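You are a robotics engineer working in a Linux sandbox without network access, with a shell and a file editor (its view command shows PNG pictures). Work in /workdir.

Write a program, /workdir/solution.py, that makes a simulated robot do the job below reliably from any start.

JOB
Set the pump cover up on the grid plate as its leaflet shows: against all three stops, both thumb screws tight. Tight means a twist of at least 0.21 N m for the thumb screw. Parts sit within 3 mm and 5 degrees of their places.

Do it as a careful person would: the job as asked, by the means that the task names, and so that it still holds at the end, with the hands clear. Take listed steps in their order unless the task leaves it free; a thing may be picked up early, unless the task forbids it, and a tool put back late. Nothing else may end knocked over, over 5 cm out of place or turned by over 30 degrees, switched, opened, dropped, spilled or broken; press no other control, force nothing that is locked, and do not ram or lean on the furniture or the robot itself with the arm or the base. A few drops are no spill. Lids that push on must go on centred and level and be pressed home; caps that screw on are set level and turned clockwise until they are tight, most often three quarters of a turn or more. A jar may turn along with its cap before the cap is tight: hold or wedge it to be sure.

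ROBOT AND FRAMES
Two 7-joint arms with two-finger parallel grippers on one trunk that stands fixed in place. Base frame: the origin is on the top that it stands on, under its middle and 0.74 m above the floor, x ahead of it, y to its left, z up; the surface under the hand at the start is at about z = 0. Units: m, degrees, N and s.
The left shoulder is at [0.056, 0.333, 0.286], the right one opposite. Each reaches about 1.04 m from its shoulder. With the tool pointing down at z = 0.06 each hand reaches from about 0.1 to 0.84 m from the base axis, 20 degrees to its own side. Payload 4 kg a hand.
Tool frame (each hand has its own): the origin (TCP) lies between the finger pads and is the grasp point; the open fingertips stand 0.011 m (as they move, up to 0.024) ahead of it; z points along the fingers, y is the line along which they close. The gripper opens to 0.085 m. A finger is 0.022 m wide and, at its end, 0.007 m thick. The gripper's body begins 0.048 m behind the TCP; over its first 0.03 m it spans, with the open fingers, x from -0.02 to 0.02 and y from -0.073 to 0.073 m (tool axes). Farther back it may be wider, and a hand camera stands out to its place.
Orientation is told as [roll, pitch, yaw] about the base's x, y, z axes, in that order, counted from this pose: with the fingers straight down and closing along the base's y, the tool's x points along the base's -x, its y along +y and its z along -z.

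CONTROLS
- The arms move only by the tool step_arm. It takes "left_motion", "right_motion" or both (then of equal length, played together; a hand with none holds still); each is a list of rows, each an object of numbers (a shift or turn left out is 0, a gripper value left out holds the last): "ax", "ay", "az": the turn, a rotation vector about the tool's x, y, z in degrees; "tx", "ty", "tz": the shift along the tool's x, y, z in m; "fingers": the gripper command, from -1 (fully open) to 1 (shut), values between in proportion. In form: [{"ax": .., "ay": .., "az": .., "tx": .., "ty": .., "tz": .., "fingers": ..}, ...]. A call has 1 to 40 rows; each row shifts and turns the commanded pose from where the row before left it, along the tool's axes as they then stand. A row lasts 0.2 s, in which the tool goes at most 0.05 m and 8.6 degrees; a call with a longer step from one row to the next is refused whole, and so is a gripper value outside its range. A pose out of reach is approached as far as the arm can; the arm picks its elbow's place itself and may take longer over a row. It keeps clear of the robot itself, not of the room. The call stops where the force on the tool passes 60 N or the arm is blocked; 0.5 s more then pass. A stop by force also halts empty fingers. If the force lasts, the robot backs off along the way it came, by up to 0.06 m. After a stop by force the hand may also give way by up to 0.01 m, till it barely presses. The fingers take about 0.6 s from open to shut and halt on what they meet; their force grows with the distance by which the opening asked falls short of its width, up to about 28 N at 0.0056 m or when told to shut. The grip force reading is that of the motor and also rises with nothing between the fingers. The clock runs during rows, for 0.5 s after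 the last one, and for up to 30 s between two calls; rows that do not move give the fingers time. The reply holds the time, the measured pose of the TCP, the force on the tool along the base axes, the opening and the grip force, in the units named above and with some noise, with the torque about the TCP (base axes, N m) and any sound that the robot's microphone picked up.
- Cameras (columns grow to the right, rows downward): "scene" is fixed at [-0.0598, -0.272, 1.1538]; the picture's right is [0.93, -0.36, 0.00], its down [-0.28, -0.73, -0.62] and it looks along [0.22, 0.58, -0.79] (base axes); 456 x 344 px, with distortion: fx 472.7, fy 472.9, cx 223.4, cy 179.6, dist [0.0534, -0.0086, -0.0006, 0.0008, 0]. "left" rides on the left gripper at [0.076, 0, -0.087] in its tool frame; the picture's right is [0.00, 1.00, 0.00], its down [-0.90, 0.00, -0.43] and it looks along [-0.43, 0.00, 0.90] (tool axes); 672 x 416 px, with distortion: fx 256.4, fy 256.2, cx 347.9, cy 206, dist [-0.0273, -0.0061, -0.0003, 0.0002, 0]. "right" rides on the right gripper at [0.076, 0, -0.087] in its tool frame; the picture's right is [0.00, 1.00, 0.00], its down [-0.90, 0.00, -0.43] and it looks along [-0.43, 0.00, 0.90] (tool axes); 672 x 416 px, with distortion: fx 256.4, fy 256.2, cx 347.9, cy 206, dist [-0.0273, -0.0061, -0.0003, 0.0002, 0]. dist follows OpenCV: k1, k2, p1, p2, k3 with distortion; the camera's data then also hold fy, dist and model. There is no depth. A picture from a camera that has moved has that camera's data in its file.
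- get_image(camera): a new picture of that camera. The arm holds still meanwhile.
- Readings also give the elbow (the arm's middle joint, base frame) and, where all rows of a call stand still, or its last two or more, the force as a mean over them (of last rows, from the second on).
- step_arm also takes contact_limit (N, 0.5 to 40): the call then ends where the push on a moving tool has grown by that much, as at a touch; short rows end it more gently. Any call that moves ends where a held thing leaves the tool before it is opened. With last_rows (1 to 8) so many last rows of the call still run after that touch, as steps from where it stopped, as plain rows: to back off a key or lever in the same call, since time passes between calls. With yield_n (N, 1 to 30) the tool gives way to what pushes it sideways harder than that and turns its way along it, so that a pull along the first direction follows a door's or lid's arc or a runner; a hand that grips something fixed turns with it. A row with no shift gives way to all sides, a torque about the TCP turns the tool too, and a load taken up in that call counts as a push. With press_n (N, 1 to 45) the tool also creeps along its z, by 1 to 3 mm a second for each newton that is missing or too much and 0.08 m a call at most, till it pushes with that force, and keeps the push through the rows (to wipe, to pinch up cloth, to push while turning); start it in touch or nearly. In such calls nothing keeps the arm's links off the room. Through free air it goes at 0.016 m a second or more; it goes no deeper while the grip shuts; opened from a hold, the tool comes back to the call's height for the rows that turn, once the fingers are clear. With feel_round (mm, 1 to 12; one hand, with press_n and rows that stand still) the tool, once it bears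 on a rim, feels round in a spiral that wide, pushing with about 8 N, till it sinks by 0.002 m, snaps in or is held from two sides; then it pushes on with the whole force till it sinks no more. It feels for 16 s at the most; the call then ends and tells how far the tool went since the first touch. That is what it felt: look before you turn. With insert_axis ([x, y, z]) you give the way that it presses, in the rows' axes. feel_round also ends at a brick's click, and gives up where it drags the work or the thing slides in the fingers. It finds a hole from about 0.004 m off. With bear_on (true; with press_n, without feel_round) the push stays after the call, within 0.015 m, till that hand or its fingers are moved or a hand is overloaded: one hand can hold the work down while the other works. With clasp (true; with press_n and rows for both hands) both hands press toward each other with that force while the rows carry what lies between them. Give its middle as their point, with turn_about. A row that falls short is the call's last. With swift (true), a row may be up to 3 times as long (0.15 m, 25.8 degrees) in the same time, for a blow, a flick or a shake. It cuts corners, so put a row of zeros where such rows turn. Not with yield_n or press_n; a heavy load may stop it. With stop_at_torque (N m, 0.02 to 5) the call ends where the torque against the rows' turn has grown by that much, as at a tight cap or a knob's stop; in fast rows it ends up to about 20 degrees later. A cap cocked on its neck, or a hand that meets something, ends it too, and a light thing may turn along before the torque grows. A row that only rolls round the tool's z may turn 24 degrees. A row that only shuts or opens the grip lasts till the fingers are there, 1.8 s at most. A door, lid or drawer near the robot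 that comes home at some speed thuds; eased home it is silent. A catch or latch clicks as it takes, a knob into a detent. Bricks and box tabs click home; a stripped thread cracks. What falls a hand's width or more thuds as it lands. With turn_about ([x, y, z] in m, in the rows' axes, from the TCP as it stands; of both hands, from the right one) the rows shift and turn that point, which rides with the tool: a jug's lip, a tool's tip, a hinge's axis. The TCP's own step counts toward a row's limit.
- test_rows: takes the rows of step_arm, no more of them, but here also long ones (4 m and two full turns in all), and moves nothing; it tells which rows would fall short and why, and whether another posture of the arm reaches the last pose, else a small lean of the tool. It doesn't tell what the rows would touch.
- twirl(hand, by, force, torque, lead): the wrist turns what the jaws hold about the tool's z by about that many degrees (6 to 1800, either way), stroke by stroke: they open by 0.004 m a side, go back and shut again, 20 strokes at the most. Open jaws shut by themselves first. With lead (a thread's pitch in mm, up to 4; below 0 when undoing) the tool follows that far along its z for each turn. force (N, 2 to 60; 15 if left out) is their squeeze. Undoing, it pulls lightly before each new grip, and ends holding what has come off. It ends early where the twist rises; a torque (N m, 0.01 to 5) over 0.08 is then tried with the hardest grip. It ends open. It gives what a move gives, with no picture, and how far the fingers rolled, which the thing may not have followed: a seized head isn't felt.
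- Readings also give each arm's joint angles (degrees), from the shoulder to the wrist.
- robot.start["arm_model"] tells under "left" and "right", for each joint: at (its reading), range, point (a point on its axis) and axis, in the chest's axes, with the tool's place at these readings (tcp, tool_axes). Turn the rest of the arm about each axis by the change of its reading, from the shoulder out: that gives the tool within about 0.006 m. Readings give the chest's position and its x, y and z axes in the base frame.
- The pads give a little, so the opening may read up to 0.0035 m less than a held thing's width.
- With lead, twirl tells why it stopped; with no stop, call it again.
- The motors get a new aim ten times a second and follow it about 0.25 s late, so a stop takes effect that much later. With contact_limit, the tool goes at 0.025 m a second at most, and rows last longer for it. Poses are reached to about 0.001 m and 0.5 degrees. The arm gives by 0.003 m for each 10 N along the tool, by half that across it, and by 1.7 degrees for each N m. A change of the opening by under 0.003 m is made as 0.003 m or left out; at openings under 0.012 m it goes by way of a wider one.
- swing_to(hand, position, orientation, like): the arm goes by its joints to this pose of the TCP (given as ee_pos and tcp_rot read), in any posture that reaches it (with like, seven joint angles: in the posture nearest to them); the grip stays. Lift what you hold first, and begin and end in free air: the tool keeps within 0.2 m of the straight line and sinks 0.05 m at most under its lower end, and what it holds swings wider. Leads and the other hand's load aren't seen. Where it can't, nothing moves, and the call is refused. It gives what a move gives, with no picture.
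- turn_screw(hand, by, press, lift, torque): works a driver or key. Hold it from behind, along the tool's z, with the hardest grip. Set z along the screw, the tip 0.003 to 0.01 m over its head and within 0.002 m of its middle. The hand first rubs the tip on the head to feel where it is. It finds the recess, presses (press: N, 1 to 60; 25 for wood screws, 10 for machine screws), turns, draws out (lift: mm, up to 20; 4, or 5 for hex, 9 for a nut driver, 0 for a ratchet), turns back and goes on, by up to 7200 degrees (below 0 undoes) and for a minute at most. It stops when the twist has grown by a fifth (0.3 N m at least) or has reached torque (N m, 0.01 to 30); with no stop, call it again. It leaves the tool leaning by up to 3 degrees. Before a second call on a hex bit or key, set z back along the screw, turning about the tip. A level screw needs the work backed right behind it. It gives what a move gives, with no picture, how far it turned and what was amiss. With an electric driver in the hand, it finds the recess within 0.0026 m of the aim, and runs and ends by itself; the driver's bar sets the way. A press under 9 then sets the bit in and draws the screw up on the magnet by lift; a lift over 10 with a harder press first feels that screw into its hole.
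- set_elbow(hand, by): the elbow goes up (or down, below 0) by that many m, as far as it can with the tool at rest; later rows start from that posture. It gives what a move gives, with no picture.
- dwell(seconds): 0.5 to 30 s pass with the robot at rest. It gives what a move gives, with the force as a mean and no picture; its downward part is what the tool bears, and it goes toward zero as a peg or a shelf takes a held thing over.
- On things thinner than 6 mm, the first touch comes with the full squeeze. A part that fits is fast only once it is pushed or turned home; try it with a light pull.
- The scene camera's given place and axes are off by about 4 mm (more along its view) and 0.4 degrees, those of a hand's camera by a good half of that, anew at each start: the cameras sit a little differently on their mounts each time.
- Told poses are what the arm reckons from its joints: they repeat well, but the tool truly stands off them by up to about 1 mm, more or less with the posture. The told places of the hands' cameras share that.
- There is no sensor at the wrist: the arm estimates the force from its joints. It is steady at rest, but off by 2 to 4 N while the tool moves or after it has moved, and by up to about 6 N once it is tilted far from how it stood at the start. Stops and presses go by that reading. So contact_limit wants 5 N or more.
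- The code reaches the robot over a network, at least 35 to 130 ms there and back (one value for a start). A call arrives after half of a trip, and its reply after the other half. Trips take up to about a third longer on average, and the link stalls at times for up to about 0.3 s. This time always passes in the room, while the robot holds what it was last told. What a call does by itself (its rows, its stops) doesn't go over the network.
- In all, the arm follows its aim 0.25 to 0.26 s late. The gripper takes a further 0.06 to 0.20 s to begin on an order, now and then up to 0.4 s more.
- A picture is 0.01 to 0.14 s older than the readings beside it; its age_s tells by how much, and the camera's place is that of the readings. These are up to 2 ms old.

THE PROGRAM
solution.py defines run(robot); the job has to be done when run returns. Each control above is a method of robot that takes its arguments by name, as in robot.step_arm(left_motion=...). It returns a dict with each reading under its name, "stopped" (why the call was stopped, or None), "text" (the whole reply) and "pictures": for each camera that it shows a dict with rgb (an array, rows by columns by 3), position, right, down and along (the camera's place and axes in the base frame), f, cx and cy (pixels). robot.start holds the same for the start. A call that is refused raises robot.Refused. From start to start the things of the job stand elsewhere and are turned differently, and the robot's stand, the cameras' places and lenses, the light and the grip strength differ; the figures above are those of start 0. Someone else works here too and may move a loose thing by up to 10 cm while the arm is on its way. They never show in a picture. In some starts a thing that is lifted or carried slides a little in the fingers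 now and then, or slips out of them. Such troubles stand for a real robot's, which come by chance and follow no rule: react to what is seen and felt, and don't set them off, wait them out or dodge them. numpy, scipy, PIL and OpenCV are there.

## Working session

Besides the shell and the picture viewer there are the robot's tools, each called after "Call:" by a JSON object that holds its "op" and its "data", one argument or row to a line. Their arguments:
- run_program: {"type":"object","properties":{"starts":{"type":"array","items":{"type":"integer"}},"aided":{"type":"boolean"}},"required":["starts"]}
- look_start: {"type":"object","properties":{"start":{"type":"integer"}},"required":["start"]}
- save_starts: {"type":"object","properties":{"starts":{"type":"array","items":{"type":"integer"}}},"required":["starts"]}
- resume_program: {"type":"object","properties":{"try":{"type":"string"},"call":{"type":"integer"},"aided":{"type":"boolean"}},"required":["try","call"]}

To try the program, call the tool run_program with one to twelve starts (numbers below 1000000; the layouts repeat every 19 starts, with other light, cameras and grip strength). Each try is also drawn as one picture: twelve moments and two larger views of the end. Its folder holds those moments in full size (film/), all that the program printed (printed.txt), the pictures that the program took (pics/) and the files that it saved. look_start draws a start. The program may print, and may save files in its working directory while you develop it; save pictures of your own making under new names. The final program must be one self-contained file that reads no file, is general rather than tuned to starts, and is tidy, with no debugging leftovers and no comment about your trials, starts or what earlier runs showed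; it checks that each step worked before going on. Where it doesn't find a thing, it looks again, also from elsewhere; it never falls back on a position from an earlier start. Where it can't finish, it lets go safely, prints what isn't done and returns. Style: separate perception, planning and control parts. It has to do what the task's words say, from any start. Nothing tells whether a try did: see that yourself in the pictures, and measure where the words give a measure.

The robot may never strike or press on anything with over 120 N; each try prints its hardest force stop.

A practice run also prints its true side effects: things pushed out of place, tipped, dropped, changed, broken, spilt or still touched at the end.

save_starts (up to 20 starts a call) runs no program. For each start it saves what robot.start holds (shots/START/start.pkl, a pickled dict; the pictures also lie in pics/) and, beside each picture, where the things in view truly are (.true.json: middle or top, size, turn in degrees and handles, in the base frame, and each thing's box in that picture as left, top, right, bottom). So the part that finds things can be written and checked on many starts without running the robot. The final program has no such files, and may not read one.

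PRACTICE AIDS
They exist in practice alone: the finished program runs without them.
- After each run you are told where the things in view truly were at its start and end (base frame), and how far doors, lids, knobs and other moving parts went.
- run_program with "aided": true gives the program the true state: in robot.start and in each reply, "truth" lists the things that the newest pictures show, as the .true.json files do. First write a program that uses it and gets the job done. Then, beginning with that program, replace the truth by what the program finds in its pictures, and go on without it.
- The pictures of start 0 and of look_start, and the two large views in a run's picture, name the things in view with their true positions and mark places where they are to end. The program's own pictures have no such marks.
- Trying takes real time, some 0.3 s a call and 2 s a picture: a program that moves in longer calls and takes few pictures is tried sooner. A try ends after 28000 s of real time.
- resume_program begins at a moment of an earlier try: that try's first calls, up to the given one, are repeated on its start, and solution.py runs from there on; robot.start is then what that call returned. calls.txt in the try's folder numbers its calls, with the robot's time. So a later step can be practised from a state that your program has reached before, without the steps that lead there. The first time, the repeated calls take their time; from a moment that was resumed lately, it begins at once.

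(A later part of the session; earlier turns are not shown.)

```bash
cd /workdir; tail -5 mem.log; sort -k2 -n mem.log | tail -2; grep -v '^  #' runs/013_start5/trace.txt | cut -c1-330 | sed -n '1,400p' | awk '/CK.*strap at hole \(-2/{f=1} f' | head -90
```

```text
00:54:58 612 3371 0.00 336480 python3.13 15668 python3.13 15572 python3.13 14720 process_api
00:55:58 609 3375 0.00 336480 python3.13 15668 python3.13 15572 python3.13 15216 process_api
00:56:58 584 3400 0.21 341228 python3.13 15672 python3.13 15572 python3.13 14720 process_api
00:57:58 319 3665 0.34 15676 python3.13 15572 python3.13 14704 process_api 4992 bash
00:58:58 327 3657 0.28 15572 python3.13 13824 process_api 4992 bash 4224 sh
00:39:57 1932 2052 0.86 343644 python3.13 335272 python3.13 323896 python3.13 311972 python3.13
00:42:57 1941 2043 0.91 335276 python3.13 332128 python3.13 324080 python3.13 322732 python3.13
== CK 297 strap at hole (-2, 0)
[towards 1.2s] r strap (-0.011,-0.157) T0 -> (-2, 0) w20 lean 0/0 gap 8.0/4.0 cost 2.8
[identify 0.3s] 0.88 T0 d[-0.0, -0.2, -0.9] r[-0.0, 0.0, -0.0]
[sighted 1.6s] r strap (-0.011,-0.157) T0 -> (-2, 0) w20 lean -0/0 gap 8.0/4.0 cost 2.7
[in_hand 0.0s] d[0.1, 0.1, -0.0] r[0.0, -0.1, 0.0] like 1.02 agree 0.96
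[in_hand 0.1s] d[-0.1, 0.1, 1.1] r[0.0, -0.0, 0.0] like 1.01 agree 0.90
[release 0.1s] ended d[-0.2, 1.2, -0.4] r[-0.1, -0.0, 0.0]
== CK 321 strap at hole (2, 0)
[towards 0.5s] l strap (-0.178,0.133) T0 -> (2, 0) w20 lean -0/0 gap 8.0/4.5 cost 2.7
[identify 0.3s] 0.94 T0 d[-0.2, -0.2, -0.4] r[0.0, -0.0, 0.2]
[sighted 1.6s] l strap (-0.178,0.133) T0 -> (2, 0) w20 lean 0/0 gap 8.0/4.5 cost 2.5
[in_hand 0.0s] d[-0.2, 0.0, -0.2] r[0.0, -0.2, 0.0] like 0.96 agree 0.81
[in_hand 0.1s] d[-0.1, 0.0, -0.1] r[0.0, -0.0, -0.0] like 1.04 agree 0.96
[release 0.1s] ended d[0.2, -0.4, -0.5] r[-0.2, -0.0, -0.3]
== CK 345 thumb screw at hole (-2, 0)
[towards 4.4s] l thumb screw (0.153,0.003) T80 -> (-2, 0) w28 lean -20/60 gap 7.5/8.0 cost 4.3
[identify 0.6s] 1.22 T80 d[0.0, -0.3, 0.3] r[4.4, -4.5, 1.6]
[sighted 3.3s] l thumb screw (0.153,0.003) T80 -> (-2, 0) w28 lean -20/60 gap 7.0/8.0 cost 4.2
[in_hand 0.0s] d[-0.8, 0.1, -0.1] r[-0.0, -0.0, -0.1] like 0.81 agree 0.57
[in_hand 0.1s] d[0.1, -0.0, 0.3] r[0.0, -0.0, 0.0] like 0.81 agree 0.72
[release 0.1s] ended d[-0.3, 0.3, -0.1] r[0.1, 0.1, 0.1]
== CK 371 thumb screw at hole (2, 0)
[towards 1.8s] r thumb screw (0.193,-0.163) T80 -> (2, 0) w28 lean -20/60 gap 6.2/8.0 cost 4.5
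[identify 0.9s] 1.13 T80 d[0.9, 0.6, 1.2] r[-0.9, -5.9, 0.2]
[sighted 2.9s] r thumb screw (0.192,-0.162) T80 -> (2, 0) w28 lean -20/60 gap 6.8/8.0 cost 4.3
[in_hand 0.0s] d[-0.2, -0.0, 0.0] r[-0.0, 0.0, -0.0] like 0.81 agree 0.55
[in_hand 0.1s] d[0.1, -0.1, 0.4] r[0.0, 0.0, 0.0] like 0.82 agree 0.63
[release 0.1s] ended d[0.7, 0.2, -0.3] r[-0.1, -0.3, 0.1]
== CK 398 tower at hole (-3, 2)
[search_near 0.2s] tower [119, 157, 44] T0; tower [325, 89, 43] T0 missing []
[inspect 3.3s] rest[0.0,0.0,-0.4]0.6 rest[-0.2,-0.2,-0.5]0.8 rest[-0.9,-0.1,-0.8]1.7 stop[-0.1,0.0,-0.1]0.2 stop[-0.5,0.4,-0.3]1.0 stop[0.2,0.4,-0.2]1.2 post[-0.8,-0.6,0.1]0.0 post[0.0,0.1,0.1]0.2 cover[-0.8,0.8,0.1]0.6 strap[0.4,0.2,0.5]1.3 strap[1.0,-0.4,0.1]1.5 screw[-0.3,0.4,-0.2]0.2 screw[0.0,0.2,-0.4]0.5
[bearing_on_stops 0.0s] [0.32 0.57 0.49]
     TEXT  | force: 0.0 right_joint angles: [82.7, 45.8, 37.5, 89.0, -32.3, 55.9, -175.0] right_elbow: [0.1052, -0.0292, 0.5771] chest position: [-0.0, -0.0, 0.2858] chest axes: [[1.0, 0.0, 0.0], [0.0, 1.0, 0.0], [0.0, 0.0, 1.0]] fingers rolled: 1010.0 strokes: 6
     TEXT  | p_force: 0.0 right_joint angles: [85.4, 39.1, 48.8, 110.3, -40.0, 48.6, -175.5] right_elbow: [0.0891, -0.062, 0.609] chest position: [-0.0, -0.0, 0.2858] chest axes: [[1.0, 0.0, 0.0], [0.0, 1.0, 0.0], [0.0, 0.0, 1.0]] fingers rolled: 940.0 strokes: 6
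     TEXT  | .9, 51.6, -44.3] right_elbow: [0.1709, -0.0692, 0.5962] chest position: [-0.0, -0.0, 0.2858] chest axes: [[1.0, 0.0, 0.0], [0.0, 1.0, 0.0], [0.0, 0.0, 1.0]] fingers rolled: 455.0 strokes: 6 stopped: the twist at the wrist rose to the torque asked for
== CK 431 tower at hole (-3, 2)
[still_there 0.0s] thumb screw d[-0.1, -0.3, -1.1] r[0.2, 0.5, -0.2] like 0.51 agree 0.64
[search_near 0.1s] strap [66, -2, 34] T2; tower [119, 157, 44] T0; tower [325, 89, 43] T0 missing []
[inspect 3.1s] rest[0.0,0.0,-0.4]0.6 rest[-0.2,-0.2,-0.5]0.8 rest[-0.9,-0.1,-0.8]1.7 stop[-0.1,0.3,0.1]1.2 stop[-0.2,0.6,-0.0]1.1 stop[0.4,0.6,-0.5]1.0 post[0.6,0.0,0.0]0.3 post[0.0,0.1,0.1]0.2 cover[-0.7,0.9,-0.2]0.4 strap[0.9,0.5,0.0]1.0 screw[-0.0,0.0,-4.6]0.2 screw[0.3,0.1,-1.5]0.2
== CK 440 strap at hole (2, 0)
[towards 3.2s] r thumb screw (0.060,0.000) T0 -> (3, -2) w28 lean -0/0 gap 8.0/8.0 cost 1.5
[identify 0.4s] 0.65 T0 d[0.3, -0.6, -1.3] r[0.2, -0.2, -2.9]
[sighted 1.8s] r thumb screw (0.061,0.000) T0 -> (3, -2) w28 lean 0/0 gap 8.0/8.0 cost 1.6
[in_hand 0.0s] d[0.5, -0.1, 0.2] r[-0.0, 0.0, 0.0] like 0.47 agree 0.47
PRINT Setback: the right hand was stopped: stopped in row 4 (right hand): the held thing left the tool; the commanded pose is now the measured one.
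[search_near 2.0s] strap [66, -2, 34] T2; tower [119, 157, 44] T0; tower [325, 89, 43] T0 missing []
[inspect 4.6s] rest[0.0,0.0,-0.4]0.6 rest[-0.2,-0.2,-0.5]0.8 rest[-0.9,-0.1,-0.8]1.7 stop[-0.2,0.2,-0.2]0.8 stop[-0.2,0.4,-0.3]1.2 stop[0.2,0.3,-0.4]1.0 post[0.3,-0.1,0.5]0.3 post[0.0,0.1,0.1]0.2 cover[-0.9,0.7,-0.1]0.6 strap[0.8,0.3,0.2]0.5 screw[-0.1,0.1,-4.9]0.1 screw[-0.0,0.2,-3.8]0.0
== CK 464 strap at hole (2, 0)
[towards 3.5s] l thumb screw (0.060,0.000) T0 -> (3, -2) w28 lean -0/0 gap 8.0/8.0 cost 1.7
[identify 0.4s] 0.91 T0 d[-0.0, -0.0, 1.2] r[-0.0, -0.0, -136.4]
[sighted 2.0s] l thumb screw (0.060,0.000) T0 -> (3, -2) w28 lean 0/0 gap 8.0/8.0 cost 1.4
[in_hand 0.0s] d[0.2, 0.2, 0.2] r[-0.0, 0.0, -0.0] like 0.77 agree 0.66
PRINT Setback: the left hand was stopped: stopped in row 4 (left hand): the held thing left the tool; the commanded pose is now the measured one.
[search_near 1.0s] strap [66, -2, 34] T2; tower [119, 157, 44] T0; tower [325, 89, 43] T0 missing []
[inspect 3.4s] rest[0.0,0.0,-0.4]0.6 rest[-0.2,-0.2,-0.5]0.8 rest[-0.9,-0.1,-0.8]1.7 stop[-0.3,0.1,-0.4]1.1 stop[-0.2,0.4,0.1]1.5 stop[0.4,0.3,0.1]1.3 post[0.3,-0.1,0.5]0.3 post[0.0,0.1,0.1]0.2 cover[-0.8,0.8,-0.1]0.2 strap[0.1,0.1,-0.3]0.8 screw[-0.2,0.0,-5.3]0.7 screw[0.3,-0.1,-3.2]0.0
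== CK 489 strap at hole (2, 0)
[towards 3.9s] r thumb screw (0.060,-0.000) T0 -> (3, -2) w28 lean -0/0 gap 8.0/8.0 cost 1.7
[identify 0.4s] 0.79 T0 d[0.6, -0.1, -1.4] r[0.0, 0.0, 48.1]
[sighted 1.9s] r thumb screw (0.060,0.000) T0 -> (3, -2) w28 lean -0/0 gap 8.0/8.0 cost 1.6
[in_hand 0.0s] d[-0.6, 0.2, -0.1] r[-0.0, -0.0, -0.0] like 0.75 agree 0.61
PRINT Setback: the right hand was stopped: stopped in row 4 (right hand): the held thing left the tool; the commanded pose is now the measured one.
[search_near 1.5s] strap [66, -2, 34] T2; tower [119, 157, 44] T0; tower [325, 89, 43] T0 missing []
[inspect 4.1s] rest[0.0,0.0,-0.4]0.6 rest[-0.2,-0.2,-0.5]0.8 rest[-0.9,-0.1,-0.8]1.7 stop[-0.3,0.0,0.0]0.4 stop[-0.2,0.2,-0.2]1.7 stop[0.2,0.0,-0.2]1.4 post[0.3,-0.1,0.5]0.3 post[0.0,0.1,0.1]0.2 cover[-0.9,0.8,-0.1]0.5 strap[0.9,0.3,0.1]0.8 screw[-0.2,-0.1,-5.1]0.6 screw[-0.3,-0.2,-3.8]0.0
== CK 514 strap at hole (2, 0)
[towards 4.4s] r thumb screw (0.060,-0.000) T0 -> (-3, -2) w28 lean -0/0 gap 8.0/8.0 cost 1.7
[identify 0.2s] 0.79 T0 d[0.3, -1.4, -0.5] r[0.0, -0.0, -52.0]
[sighted 1.6s] r thumb screw (0.061,0.000) T0 -> (-3, -2) w28 lean -0/0 gap 8.0/8.0 cost 1.7
[in_hand 0.0s] d[-0.3, 0.1, 0.0] r[-0.0, 0.0, -0.0] like 0.83 agree 0.66
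PRINT Setback: the right hand was stopped: stopped in row 4 (right hand): the force on the tool passed its limit at 60 N (the readings are from after the stop); the commanded pose is now the measured one.
[search_near 1.2s] strap [66, -2, 34] T2; tower [119, 157, 44] T0; tower [325, 89, 43] T0 missing []
[inspect 3.8s] rest[0.0,0.0,-0.4]0.6 rest[-0.2,-0.2,-0.5]0.8 rest[-0.9,-0.1,-0.8]1.7 stop[-0.6,0.1,-0.2]0.3 stop[-0.4,0.4,-0.3]1.7 stop[0.1,0.4,-0.3]1.5 post[0.3,-0.1,0.5]0.3 post[-0.2,-0.1,0.3]0.2 cover[-0.9,0.9,-0.2]0.2 strap[0.3,0.4,0.3]1.1 screw[-0.3,0.3,-5.1]0.4 screw[0.2,0.1,-2.8]0.0
== CK 542 strap at hole (2, 0)
[towards 4.2s] l thumb screw (0.060,0.000) T0 -> (3, -2) w28 lean -0/0 gap 8.0/8.0 cost 1.7
[identify 0.4s] 0.80 T0 d[0.0, 0.7, 0.1] r[0.0, -0.0, 125.6]
[sighted 1.9s] l thumb screw (0.060,0.000) T0 -> (3, -2) w28 lean -0/0 gap 8.0/8.0 cost 1.4
[in_hand 0.0s] d[0.2, 0.1, 0.1] r[-0.0, -0.0, -0.0] like 0.69 agree 0.64
PRINT Setback: the left hand was stopped: stopped in row 4 (left hand): the held thing left the tool; the commanded pose is now the measured one.
[search_near 0.5s] strap [66, -2, 34] T2; tower [119, 157, 44] T0; tower [325, 89, 43] T0 missing []
[inspect 3.6s] rest[0.0,0.0,-0.4]0.6 rest[-0.2,-0.2,-0.5]0.8 rest[-0.9,-0.1,-0.8]1.7 stop[-0.4,0.1,-0.3]0.3 stop[-0.4,0.5,0.1]1.6 stop[0.0,0.4,0.1]1.1 post[0.3,-0.1,0.5]0.3 post[-0.2,-0.1,0.3]0.2 cover[-1.0,0.8,0.1]0.2 strap[0.6,0.5,0.1]0.6 screw[-0.3,0.3,-5.1]0.4 screw[-0.1,0.2,-3.1]0.0
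== CK 566 strap at hole (2, 0)
[towards 3.8s] l thumb screw (0.060,0.000) T0 -> (3, -2) w28 lean 0/0 gap 8.0/8.0 cost 1.7
[identify 0.4s] 0.83 T0 d[-0.1, -0.4, -0.3] r[-0.0, 0.0, 1.9]
[sighted 1.8s] l thumb screw (0.060,0.000) T0 -> (3, -2) w28 lean -0/0 gap 8.0/8.0 cost 1.7
[in_hand 0.0s] d[-0.4, 0.1, -0.1] r[-0.0, -0.0, 0.0] like 0.79 agree 0.63
PRINT Setback: the left hand was stopped: stopped in row 4 (left hand): the held thing left the tool; the commanded pose is now the measured one.
[search_near 1.9s] strap [66, -2, 34] T2; tower [119, 157, 44] T0; tower [325, 89, 43] T0 missing []
[inspect 4.2s] rest[0.0,0.0,-0.4]0.6 rest[-0.2,-0.2,-0.5]0.8 rest[-0.9,-0.1,-0.8]1.7 stop[-0.6,0.4,-0.5]0.5 stop[-0.4,0.8,-0.2]1.4 stop[0.1,0.5,-0.2]1.8 post[0.3,-0.1,0.5]0.3 post[-0.2,-0.1,0.3]0.2 cover[-1.0,1.0,-0.2]0.3 strap[0.4,0.4,-0.1]1.0 screw[-0.4,0.2,-5.4]0.5 screw[-0.1,0.3,-3.1]0.0
== CK 590 strap at hole (2, 0)
[towards 3.7s] l thumb screw (0.060,0.000) T0 -> (3, -2) w28 lean -0/0 gap 8.0/8.0 cost 1.7
[identify 0.4s] 0.90 T0 d[-0.5, 0.5, 0.5] r[-0.0, -0.0, 164.2]
```

View /workdir/runs/013_start5/film.png

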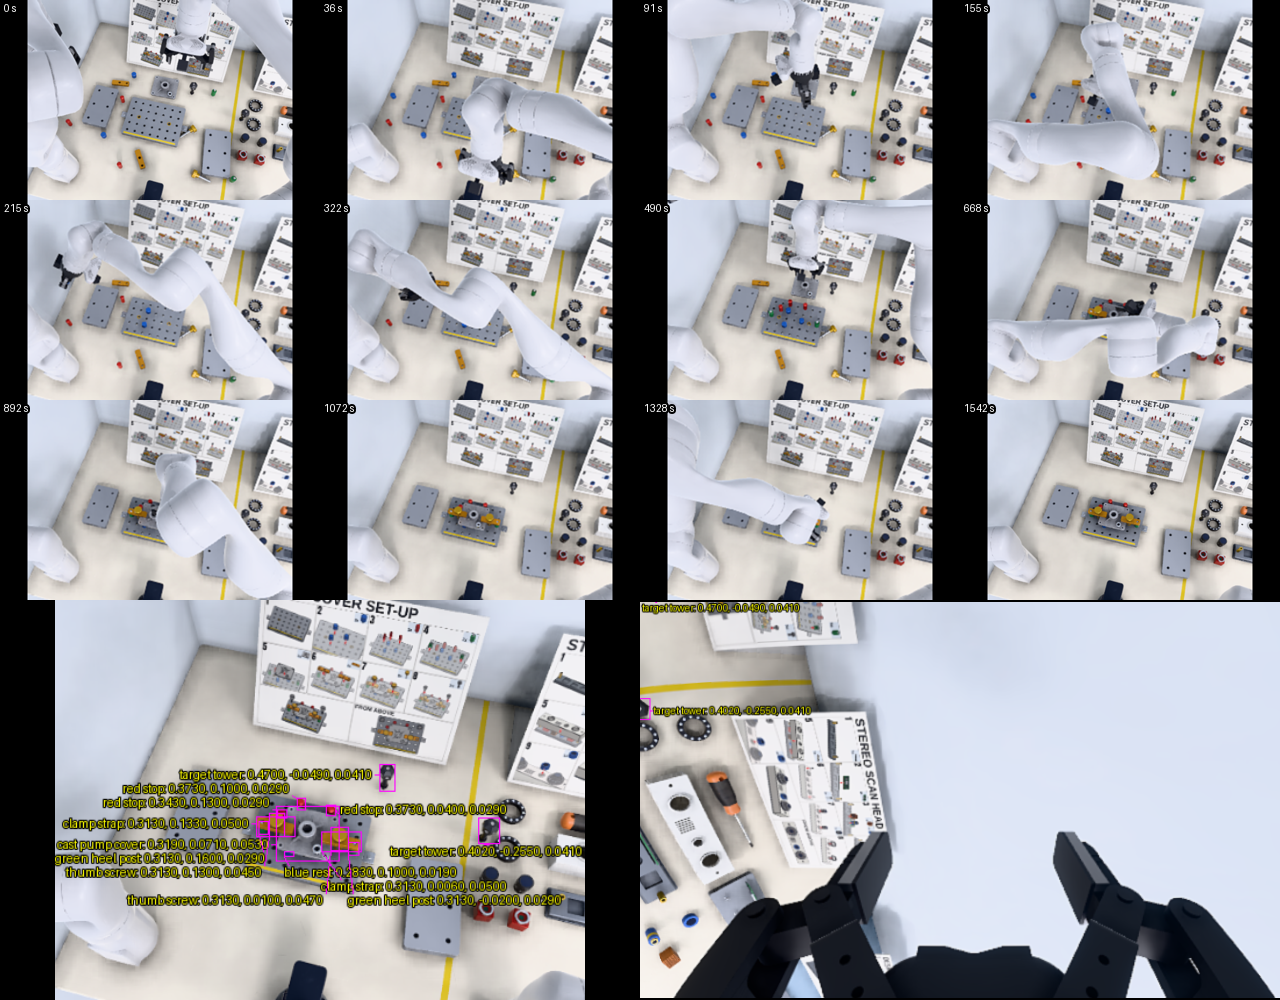

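```bash
cd /workdir && for s in 0 2 4 5 6 7; do echo == $s; grep -E 'twirl|strokes|inspect|bearing|NOTE|CRASH' runs/013_start$s/trace.txt | sed -E 's/TEXT.*(fingers rolled.*)/\1/' | cut -c1-420 | awk 'NR<=22' | sed -E 's/rest\[[^ ]* //g; s/-> .* F/F/'; done
```

```text
== 0
[bearing_on_stops 0.0s] [0.49 0.97 0.73]
[inspect 3.0s] stop[-0.4,0.4,-0.1]0.5 stop[-0.4,0.8,0.6]0.6 stop[0.2,0.8,0.2]0.7 post[0.1,0.1,0.1]0.3 post[-0.2,0.3,0.3]0.6 cover[-1.1,1.0,0.1]0.6 strap[-0.1,0.5,0.6]0.4 strap[0.6,0.0,0.2]0.9 screw[-0.2,0.1,0.3]0.3 screw[-0.1,0.1,-0.0]0.6
[bearing_on_stops 0.0s] [0.49 0.89 0.61]
  #391 twirl l t738    {'by': 1800, 'force': 15, 'torque': 0.33, 'lead': 1.25} F[1.0, -0.0, -1.0] o41.7
     fingers rolled: 820.0 strokes: 6
  #399 twirl l t808    {'by': 1800, 'force': 15, 'torque': 0.33, 'lead': 1.25} F[1.0, 0.0, -0.0] o41.7
     fingers rolled: 770.0 strokes: 5
  #407 twirl l t892    {'by': 1800, 'force': 15, 'torque': 0.33, 'lead': 1.25} F[1.0, 0.0, -2.0] o42.0 STOP the twist at the wrist rose to the torque asked for
     fingers rolled: 664.0 strokes: 7 stopped: the twist at the wrist rose to the torque asked for
[inspect 3.3s] stop[-0.3,0.5,-0.0]1.3 stop[-0.3,0.5,0.4]1.1 stop[0.1,0.4,0.1]0.9 post[0.2,0.2,-0.3]0.3 post[-0.2,0.3,0.3]0.6 cover[-1.3,0.9,-0.0]0.6 strap[0.0,0.3,0.5]0.5 strap[0.7,0.1,0.1]1.2 screw[0.0,0.2,-4.4]0.1 screw[-0.3,0.2,-2.4]0.7
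[bearing_on_stops 0.0s] [0.58 0.76 0.43]
  #424 twirl l t928    {'by': 1800, 'force': 15, 'torque': 0.33, 'lead': 1.25} F[0.0, 0.0, -0.0] o41.7 STOP the twist at the wrist rose to the torque asked for
     fingers rolled: 17.0 strokes: 2 stopped: the twist at the wrist rose to the torque asked for
  #432 twirl l t1005    {'by': 1800, 'force': 15, 'torque': 0.33, 'lead': 1.25} F[2.0, -1.0, -1.0] o41.7 STOP the twist at the wrist rose to the torque asked for
     fingers rolled: 702.0 strokes: 6 stopped: the twist at the wrist rose to the torque asked for
  #440 twirl l t1027    {'by': 1800, 'force': 15, 'torque': 0.33, 'lead': 1.25} F[2.0, 0.0, -1.0] o41.7 STOP the twist at the wrist rose to the torque asked for
     fingers rolled: 2.0 strokes: 2 stopped: the twist at the wrist rose to the torque asked for
[inspect 2.9s] stop[-0.6,0.4,-0.1]0.5 stop[-0.2,0.6,0.1]1.3 stop[0.1,0.4,0.1]0.5 post[0.2,0.2,-0.3]0.3 post[-0.2,0.3,0.3]0.6 cover[-1.2,0.8,-0.2]0.5 strap[0.1,0.4,0.5]0.3 strap[0.1,-0.4,-0.2]1.0 screw[-0.1,-0.1,-5.0]0.4 screw[-0.4,0.4,-4.6]0.5
[bearing_on_stops 0.0s] [0.48 0.74 0.26]
[inspect 9.9s] stop[-0.5,0.5,0.3]0.2 stop[-0.3,0.7,0.4]0.7 stop[0.0,0.4,0.1]0.5 post[0.2,0.2,-0.3]0.3 post[-0.2,0.3,0.3]0.6 cover[-1.2,0.8,-0.1]0.4 strap[0.1,0.4,0.3]0.5 strap[-0.1,-0.2,0.3]1.3 screw[-0.1,0.2,-4.7]0.6 screw[-0.0,0.0,-4.8]0.9 tower[0.7,0.5,0.5]0.2
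[inspect 3.5s] stop[-0.4,0.4,-0.1]1.1 stop[-0.5,0.3,0.4]1.6 stop[0.0,-0.0,0.7]0.8 post[0.2,0.2,-0.3]0.3 post[-0.2,0.3,0.3]0.6 cover[-1.3,0.5,0.0]0.5 strap[-0.0,0.4,0.0]1.0 strap[0.1,-1.6,0.1]1.5 screw[-0.0,-0.1,-5.1]0.5 screw[-0.4,-0.1,-4.5]1.7 tower[0.4,0.0,0.0]1.4 tower[0.2,0.4,-0.6]3.0
== 2
[bearing_on_stops 0.0s] [0.38 0.42 0.83]
[inspect 3.0s] stop[-0.2,0.5,-0.2]0.5 stop[-0.1,0.9,0.2]1.2 stop[0.3,0.8,0.0]1.2 post[-0.0,0.4,0.2]0.2 post[-0.2,0.2,0.2]0.7 cover[-0.7,0.8,-0.1]0.8 strap[-0.2,0.3,-0.1]0.5 strap[0.0,-0.9,-0.4]0.5 screw[-0.1,0.0,-0.2]0.5 screw[0.4,0.4,0.2]1.0
[bearing_on_stops 0.0s] [0.34 0.28 0.75]
  #464 twirl l t959    {'by': 1800, 'force': 15, 'torque': 0.33, 'lead': 1.25} F[-0.0, 0.0, 2.0] o41.1
     fingers rolled: 930.0 strokes: 6
  #472 twirl l t1029    {'by': 1800, 'force': 15, 'torque': 0.33, 'lead': 1.25} F[-0.0, -0.0, 1.0] o41.6
     fingers rolled: 760.0 strokes: 5
  #480 twirl l t1093    {'by': 1800, 'force': 15, 'torque': 0.33, 'lead': 1.25} F[-1.0, 0.0, 1.0] o41.6 STOP the twist at the wrist rose to the torque asked for
     fingers rolled: 551.0 strokes: 5 stopped: the twist at the wrist rose to the torque asked for
[inspect 3.7s] stop[-0.3,0.5,-0.3]0.1 stop[-0.1,0.8,0.3]1.7 stop[0.2,0.7,0.4]1.3 post[-0.0,0.4,0.2]0.2 post[-0.2,0.2,0.2]0.7 cover[-0.8,0.8,-0.3]0.8 strap[0.0,0.8,-0.2]1.0 strap[0.8,-0.4,-0.4]0.4 screw[-0.2,0.1,-4.5]0.7 screw[-0.1,0.2,-2.4]0.7
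[bearing_on_stops 0.0s] [0.32 0.37 0.57]
  #497 twirl l t1131    {'by': 1800, 'force': 15, 'torque': 0.33, 'lead': 1.25} F[-1.0, 0.0, 1.0] o41.1 STOP the twist at the wrist rose to the torque asked for
     fingers rolled: 1.0 strokes: 2 stopped: the twist at the wrist rose to the torque asked for
  #505 twirl l t1208    {'by': 1800, 'force': 15, 'torque': 0.33, 'lead': 1.25} F[-1.0, -1.0, 2.0] o41.6 STOP the twist at the wrist rose to the torque asked for
     fingers rolled: 709.0 strokes: 7 stopped: the twist at the wrist rose to the torque asked for
  #513 twirl l t1230    {'by': 1800, 'force': 15, 'torque': 0.33, 'lead': 1.25} F[-0.0, 0.0, 2.0] o41.1 STOP the twist at the wrist rose to the torque asked for
     fingers rolled: 2.0 strokes: 2 stopped: the twist at the wrist rose to the torque asked for
[inspect 3.1s] stop[-0.7,0.5,-0.2]0.2 stop[-0.1,0.7,0.0]1.3 stop[0.2,0.6,0.2]0.6 post[-0.4,0.5,0.1]0.5 post[-0.2,0.2,0.2]0.7 cover[-1.1,0.7,-0.6]0.5 strap[0.2,0.4,-0.5]2.0 strap[-0.5,-0.9,-0.5]0.5 screw[-0.2,0.1,-5.0]0.9 screw[-0.3,0.2,-4.9]0.6
[bearing_on_stops 0.0s] [0.67 0.32 0.48]
[inspect 3.2s] stop[-0.4,0.6,-0.0]0.6 stop[-0.1,0.7,0.4]1.6 stop[-0.1,0.5,0.2]0.3 post[-0.5,0.2,-0.2]0.6 post[-0.2,0.2,0.2]0.7 cover[-1.0,0.7,-0.3]0.9 strap[0.1,0.6,-0.1]1.3 strap[-0.1,-1.2,-0.9]0.5 screw[-0.1,0.1,-5.2]0.8 screw[-0.3,0.0,-4.6]0.5 tower[-0.5,0.6,0.2]0.6 tower[-0.1,0.5,-0.1]0.2
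== 4
[bearing_on_stops 0.0s] [0.71 0.61 0.35]
[inspect 4.7s] stop[-0.6,0.2,-0.2]0.5 stop[0.5,0.5,0.3]0.4 stop[0.0,0.4,0.1]0.1 post[0.2,0.0,0.1]0.3 post[-0.5,0.1,-0.1]0.2 cover[-1.3,0.5,-0.0]0.2 strap[0.1,-0.2,-0.3]0.3 strap[-0.4,0.2,0.2]0.5 screw[-0.2,0.1,-0.1]0.2 screw[-0.1,0.1,-0.0]0.3
[bearing_on_stops 0.0s] [0.77 0.38 0.25]
  #433 twirl r t832    {'by': 1800, 'force': 15, 'torque': 0.33, 'lead': 1.25} F[0.0, -2.0, 0.0] o41.6
     fingers rolled: 1030.0 strokes: 6
  #441 twirl r t902    {'by': 1800, 'force': 15, 'torque': 0.33, 'lead': 1.25} F[0.0, -2.0, 0.0] o41.6
     fingers rolled: 760.0 strokes: 5
  #449 twirl r t975    {'by': 1800, 'force': 15, 'torque': 0.33, 'lead': 1.25} F[-1.0, -2.0, -1.0] o41.6
     fingers rolled: 500.0 strokes: 6
[inspect 4.0s] stop[-0.9,-0.1,0.0]0.5 stop[0.3,0.9,0.0]0.6 stop[0.1,0.3,0.2]0.5 post[0.2,0.0,0.1]0.3 post[-0.5,0.1,-0.1]0.2 cover[-1.4,0.8,-0.1]0.3 strap[0.6,1.2,0.2]1.4 strap[0.7,0.9,-0.5]0.9 screw[-0.2,-0.2,-4.5]0.8 screw[-0.1,0.3,-2.6]0.0
[bearing_on_stops 0.0s] [0.75 0.68 0.37]
  #466 twirl r t1028    {'by': 1800, 'force': 15, 'torque': 0.33, 'lead': 1.25} F[0.0, -2.0, -0.0] o41.6 STOP the twist at the wrist rose to the torque asked for
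     fingers rolled: 213.0 strokes: 4 stopped: the twist at the wrist rose to the torque asked for
  #474 twirl r t1096    {'by': 1800, 'force': 15, 'torque': 0.33, 'lead': 1.25} F[1.0, -2.0, 1.0] o41.6 STOP the twist at the wrist rose to the torque asked for
     fingers rolled: 703.0 strokes: 6 stopped: the twist at the wrist rose to the torque asked for
  #482 twirl r t1117    {'by': 1800, 'force': 15, 'torque': 0.33, 'lead': 1.25} F[-1.0, -2.0, 1.0] o41.6 STOP the twist at the wrist rose to the torque asked for
     fingers rolled: 1.0 strokes: 2 stopped: the twist at the wrist rose to the torque asked for
[inspect 3.5s] stop[-0.4,0.2,0.1]0.4 stop[0.3,0.6,-0.2]0.4 stop[0.2,0.5,0.1]0.3 post[0.2,0.0,0.1]0.3 post[-0.5,0.1,-0.1]0.2 cover[-1.6,0.6,-0.2]0.4 strap[0.5,0.7,-0.2]1.5 strap[-0.6,0.2,0.5]1.3 screw[0.2,-0.2,-4.9]1.1 screw[0.2,-0.0,-4.4]0.1
[bearing_on_stops 0.0s] [0.85 0.6  0.19]
[inspect 3.9s] stop[-0.5,-0.0,-0.2]0.8 stop[0.3,0.4,0.2]1.0 stop[0.1,0.2,-0.0]0.3 post[0.2,0.0,0.1]0.3 post[-0.5,0.1,-0.1]0.2 cover[-1.5,0.5,-0.2]0.5 strap[0.4,0.8,-0.1]1.6 strap[-0.1,-0.6,-0.2]1.6 screw[-0.3,0.1,-5.3]0.3 screw[-0.1,-0.2,-4.5]1.0 tower[0.1,-0.2,-0.1]0.4 tower[-0.3,-0.1,-0.0]0.4
== 5
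[bearing_on_stops 0.0s] [ 0.72 -0.18 -0.28]
[bearing_on_stops 0.0s] [0.31 0.82 0.57]
[inspect 3.3s] stop[-0.1,0.0,-0.1]0.2 stop[-0.5,0.4,-0.3]1.0 stop[0.2,0.4,-0.2]1.2 post[-0.8,-0.6,0.1]0.0 post[0.0,0.1,0.1]0.2 cover[-0.8,0.8,0.1]0.6 strap[0.4,0.2,0.5]1.3 strap[1.0,-0.4,0.1]1.5 screw[-0.3,0.4,-0.2]0.2 screw[0.0,0.2,-0.4]0.5
[bearing_on_stops 0.0s] [0.32 0.57 0.49]
  #413 twirl r t810    {'by': 1800, 'force': 15, 'torque': 0.33, 'lead': 1.25} F[2.0, -0.0, 1.0] o41.6
     fingers rolled: 1010.0 strokes: 6
  #421 twirl r t892    {'by': 1800, 'force': 15, 'torque': 0.33, 'lead': 1.25} F[0.0, -1.0, -1.0] o41.6
     fingers rolled: 940.0 strokes: 6
  #429 twirl r t963    {'by': 1800, 'force': 15, 'torque': 0.33, 'lead': 1.25} F[1.0, -1.0, 1.0] o41.9 STOP the twist at the wrist rose to the torque asked for
     fingers rolled: 455.0 strokes: 6 stopped: the twist at the wrist rose to the torque asked for
[inspect 3.1s] stop[-0.1,0.3,0.1]1.2 stop[-0.2,0.6,-0.0]1.1 stop[0.4,0.6,-0.5]1.0 post[0.6,0.0,0.0]0.3 post[0.0,0.1,0.1]0.2 cover[-0.7,0.9,-0.2]0.4 strap[0.9,0.5,0.0]1.0 screw[-0.0,0.0,-4.6]0.2 screw[0.3,0.1,-1.5]0.2
[inspect 4.6s] stop[-0.2,0.2,-0.2]0.8 stop[-0.2,0.4,-0.3]1.2 stop[0.2,0.3,-0.4]1.0 post[0.3,-0.1,0.5]0.3 post[0.0,0.1,0.1]0.2 cover[-0.9,0.7,-0.1]0.6 strap[0.8,0.3,0.2]0.5 screw[-0.1,0.1,-4.9]0.1 screw[-0.0,0.2,-3.8]0.0
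[inspect 3.4s] stop[-0.3,0.1,-0.4]1.1 stop[-0.2,0.4,0.1]1.5 stop[0.4,0.3,0.1]1.3 post[0.3,-0.1,0.5]0.3 post[0.0,0.1,0.1]0.2 cover[-0.8,0.8,-0.1]0.2 strap[0.1,0.1,-0.3]0.8 screw[-0.2,0.0,-5.3]0.7 screw[0.3,-0.1,-3.2]0.0
[inspect 4.1s] stop[-0.3,0.0,0.0]0.4 stop[-0.2,0.2,-0.2]1.7 stop[0.2,0.0,-0.2]1.4 post[0.3,-0.1,0.5]0.3 post[0.0,0.1,0.1]0.2 cover[-0.9,0.8,-0.1]0.5 strap[0.9,0.3,0.1]0.8 screw[-0.2,-0.1,-5.1]0.6 screw[-0.3,-0.2,-3.8]0.0
[inspect 3.8s] stop[-0.6,0.1,-0.2]0.3 stop[-0.4,0.4,-0.3]1.7 stop[0.1,0.4,-0.3]1.5 post[0.3,-0.1,0.5]0.3 post[-0.2,-0.1,0.3]0.2 cover[-0.9,0.9,-0.2]0.2 strap[0.3,0.4,0.3]1.1 screw[-0.3,0.3,-5.1]0.4 screw[0.2,0.1,-2.8]0.0
[inspect 3.6s] stop[-0.4,0.1,-0.3]0.3 stop[-0.4,0.5,0.1]1.6 stop[0.0,0.4,0.1]1.1 post[0.3,-0.1,0.5]0.3 post[-0.2,-0.1,0.3]0.2 cover[-1.0,0.8,0.1]0.2 strap[0.6,0.5,0.1]0.6 screw[-0.3,0.3,-5.1]0.4 screw[-0.1,0.2,-3.1]0.0
[inspect 4.2s] stop[-0.6,0.4,-0.5]0.5 stop[-0.4,0.8,-0.2]1.4 stop[0.1,0.5,-0.2]1.8 post[0.3,-0.1,0.5]0.3 post[-0.2,-0.1,0.3]0.2 cover[-1.0,1.0,-0.2]0.3 strap[0.4,0.4,-0.1]1.0 screw[-0.4,0.2,-5.4]0.5 screw[-0.1,0.3,-3.1]0.0
[inspect 4.3s] stop[-0.4,0.1,-0.4]0.3 stop[-0.2,0.7,0.0]1.3 stop[0.1,0.5,0.2]1.6 post[0.3,-0.1,0.5]0.3 post[-0.2,-0.1,0.3]0.2 cover[-0.9,1.0,0.1]0.3 strap[0.3,-0.1,-0.1]1.6 screw[-0.3,0.3,-5.1]0.6 screw[-0.1,0.3,-3.0]0.0
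[inspect 5.4s] stop[-1.0,-0.2,-0.9]0.7 stop[-0.2,0.4,0.4]1.1 stop[-0.1,0.5,0.3]0.9 post[0.3,-0.1,0.5]0.3 post[-0.2,-0.1,0.3]0.2 cover[-1.0,0.9,0.1]0.3 strap[0.3,-0.1,-0.1]1.6 screw[-0.3,0.2,-5.1]0.1 screw[-0.0,0.2,-2.9]0.0
[inspect 3.7s] stop[-0.4,-0.0,0.1]0.5 stop[-0.1,0.5,0.3]1.5 stop[0.2,0.5,0.1]0.5 post[0.3,-0.1,0.5]0.3 post[0.0,-0.1,0.1]0.2 cover[-0.9,0.8,0.1]0.4 strap[0.7,-0.2,-0.3]1.2 screw[-0.2,0.1,-5.1]0.2 screw[-0.1,0.0,-2.7]0.0
[inspect 4.1s] stop[-0.2,0.1,0.1]0.5 stop[-0.2,0.7,0.3]1.1 stop[0.4,0.6,-0.1]1.0 post[0.5,0.1,0.9]0.6 post[0.0,-0.1,0.1]0.2 cover[-0.8,0.9,0.1]0.3 strap[0.7,-0.3,-0.0]1.3 screw[-0.1,0.0,-4.9]0.8 screw[-0.2,0.1,-3.0]0.0
[inspect 3.2s] stop[-0.4,0.0,-0.2]0.0 stop[-0.2,0.5,-0.0]1.0 stop[0.4,0.4,-0.2]1.5 post[0.5,0.1,0.9]0.6 post[0.0,-0.1,0.1]0.2 cover[-0.9,0.9,-0.0]0.1 strap[0.9,0.1,0.5]1.3 screw[-0.0,-0.1,-5.0]0.7 screw[0.2,-0.1,-3.1]0.0
== 6
[bearing_on_stops 0.0s] [0.52 0.25 0.21]
[inspect 2.2s] stop[-0.1,0.8,0.2]0.8 stop[-0.3,0.3,0.1]0.9 stop[-0.3,0.2,0.1]0.4 post[0.0,-0.4,0.3]0.3 post[0.1,-0.6,0.3]0.3 cover[-0.9,0.7,0.3]0.3 strap[0.1,0.3,0.4]0.3 strap[0.4,0.8,0.2]2.7 screw[-0.3,-0.0,0.0]0.6 screw[0.2,0.0,0.1]0.5
[bearing_on_stops 0.0s] [0.33 0.49 0.41]
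  #745 twirl l t1673    {'by': 1800, 'force': 15, 'torque': 0.33, 'lead': 1.25} F[1.0, -1.0, 2.0] o41.6
     fingers rolled: 930.0 strokes: 6
  #753 twirl l t1743    {'by': 1800, 'force': 15, 'torque': 0.33, 'lead': 1.25} F[2.0, -2.0, 0.0] o41.6
     fingers rolled: 760.0 strokes: 5
  #761 twirl l t1810    {'by': 1800, 'force': 15, 'torque': 0.33, 'lead': 1.25} F[1.0, -0.0, 0.0] o41.9 STOP the twist at the wrist rose to the torque asked for
     fingers rolled: 537.0 strokes: 5 stopped: the twist at the wrist rose to the torque asked for
[inspect 3.4s] stop[-0.2,0.6,0.3]0.9 stop[-0.4,0.8,-0.3]1.2 stop[-0.3,0.5,-0.4]1.0 post[0.0,-0.4,0.3]0.3 post[0.1,-0.6,0.3]0.3 cover[-1.1,0.8,-0.2]0.3 strap[-0.2,0.4,0.2]0.6 strap[0.9,0.8,-0.0]2.8 screw[-0.3,0.1,-4.1]1.0 screw[0.0,0.3,-2.4]0.8
[bearing_on_stops 0.0s] [0.53 0.65 0.54]
  #779 twirl l t1898    {'by': 1800, 'force': 15, 'torque': 0.33, 'lead': 1.25} F[2.0, 0.0, -1.0] o41.6
     fingers rolled: 660.0 strokes: 5
  #787 twirl l t1986    {'by': 1800, 'force': 15, 'torque': 0.33, 'lead': 1.25} F[2.0, -1.0, 0.0] o41.6 STOP the twist at the wrist rose to the torque asked for
     fingers rolled: 707.0 strokes: 7 stopped: the twist at the wrist rose to the torque asked for
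  #795 twirl l t2029    {'by': 1800, 'force': 15, 'torque': 0.33, 'lead': 1.25} F[2.0, -0.0, -1.0] o41.6 STOP the twist at the wrist rose to the torque asked for
     fingers rolled: 88.0 strokes: 4 stopped: the twist at the wrist rose to the torque asked for
[inspect 3.4s] stop[-0.5,0.4,0.1]0.9 stop[-0.4,1.1,0.4]2.3 stop[-0.3,0.6,0.6]1.4 post[0.0,-0.4,0.3]0.3 post[-0.2,0.3,-0.2]0.6 cover[-1.5,1.1,-0.1]0.4 strap[-0.6,0.4,-0.5]3.0 strap[0.1,-0.5,0.3]0.8 screw[-0.4,0.0,-5.0]1.1 screw[-0.2,0.3,-4.7]0.6
[bearing_on_stops 0.0s] [0.82 1.04 0.67]
[inspect 4.8s] stop[-0.2,0.6,-0.5]1.9 stop[-0.5,1.4,0.5]2.1 stop[-0.5,0.9,0.6]1.1 post[0.0,-0.4,0.3]0.3 post[-0.2,0.3,-0.2]0.6 cover[-1.5,1.3,-0.4]0.5 strap[0.2,0.8,0.2]2.0 strap[0.4,-0.5,0.1]0.9 screw[-0.3,0.2,-5.2]1.6 screw[-0.2,0.3,-4.9]0.4 tower[-0.7,0.4,-0.3]0.5 tower[-0.6,0.6,0.5]0.5
== 7
[bearing_on_stops 0.0s] [0.04 0.55 0.16]
[bearing_on_stops 0.0s] [0.15 0.29 0.2 ]
[inspect 2.8s] stop[-0.1,0.5,0.4]0.6 stop[-0.5,0.4,0.1]0.9 stop[-0.2,0.7,-0.1]0.4 post[0.1,0.3,0.1]0.4 post[-0.6,-0.1,0.2]0.4 cover[-0.8,0.5,-0.1]0.3 strap[0.3,0.0,-0.2]0.7 strap[0.7,0.9,0.2]0.5 screw[-0.3,0.1,-0.1]0.5 screw[-0.1,0.1,-0.0]0.8
[bearing_on_stops 0.0s] [0.41 0.17 0.34]
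  #383 twirl l t744    {'by': 1800, 'force': 15, 'torque': 0.33, 'lead': 1.25} F[0.0, -1.0, -0.0] o42.0
     fingers rolled: 850.0 strokes: 6
  #391 twirl l t817    {'by': 1800, 'force': 15, 'torque': 0.33, 'lead': 1.25} F[-0.0, -0.0, 1.0] o41.7
     fingers rolled: 780.0 strokes: 5
  #399 twirl l t893    {'by': 1800, 'force': 15, 'torque': 0.33, 'lead': 1.25} F[1.0, -1.0, -0.0] o42.0 STOP the twist at the wrist rose to the torque asked for
     fingers rolled: 625.0 strokes: 6 stopped: the twist at the wrist rose to the torque asked for
[inspect 3.2s] stop[0.5,0.2,0.4]1.5 stop[-0.4,0.1,0.2]1.1 stop[-0.1,0.3,0.1]1.0 post[0.1,0.3,0.1]0.4 post[-0.6,-0.1,0.2]0.4 cover[-0.7,0.5,-0.1]0.2 strap[0.5,-0.0,-0.0]1.2 strap[0.7,0.7,0.5]0.5 screw[0.4,-0.0,-4.4]1.1 screw[0.1,0.3,-2.1]0.9
[bearing_on_stops 0.0s] [0.19 0.26 0.33]
  #416 twirl l t929    {'by': 1800, 'force': 15, 'torque': 0.33, 'lead': 1.25} F[1.0, 0.0, -2.0] o41.7 STOP the twist at the wrist rose to the torque asked for
     fingers rolled: 1.0 strokes: 2 stopped: the twist at the wrist rose to the torque asked for
  #424 twirl l t1005    {'by': 1800, 'force': 15, 'torque': 0.33, 'lead': 1.25} F[-1.0, -1.0, -0.0] o42.0 STOP the twist at the wrist rose to the torque asked for
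     fingers rolled: 693.0 strokes: 7 stopped: the twist at the wrist rose to the torque asked for
  #432 twirl l t1067    {'by': 1800, 'force': 15, 'torque': 0.33, 'lead': 1.25} F[0.0, -1.0, 1.0] o41.7 STOP the twist at the wrist rose to the torque asked for
     fingers rolled: 314.0 strokes: 7 stopped: the twist at the wrist rose to the torque asked for
[inspect 3.6s] stop[0.1,0.2,0.0]1.2 stop[-0.1,0.5,0.1]0.8 stop[0.2,0.3,-0.1]0.6 post[0.1,0.3,0.1]0.4 post[-0.6,-0.1,0.2]0.4 cover[-0.7,0.7,-0.1]0.2 strap[0.8,0.3,-0.3]1.6 strap[0.3,0.5,-0.6]0.7 screw[0.0,0.1,-5.0]1.0 screw[0.1,0.3,-4.7]1.6
[bearing_on_stops 0.0s] [0.09 0.58 0.35]
[inspect 2.6s] stop[-0.5,0.9,-0.6]1.2 stop[-0.8,1.1,-0.4]0.9 stop[-0.4,0.9,-0.4]0.3 post[0.1,0.3,0.1]0.4 post[-0.6,-0.1,0.2]0.4 cover[-1.1,0.9,-0.6]0.4 strap[0.8,0.3,-0.3]1.6 strap[0.3,1.2,-0.4]0.6 screw[-1.1,0.1,-5.7]0.8 screw[-0.4,0.4,-5.4]2.1 tower[-1.0,0.2,-0.2]1.5 tower[-0.2,0.3,0.0]0.7
```

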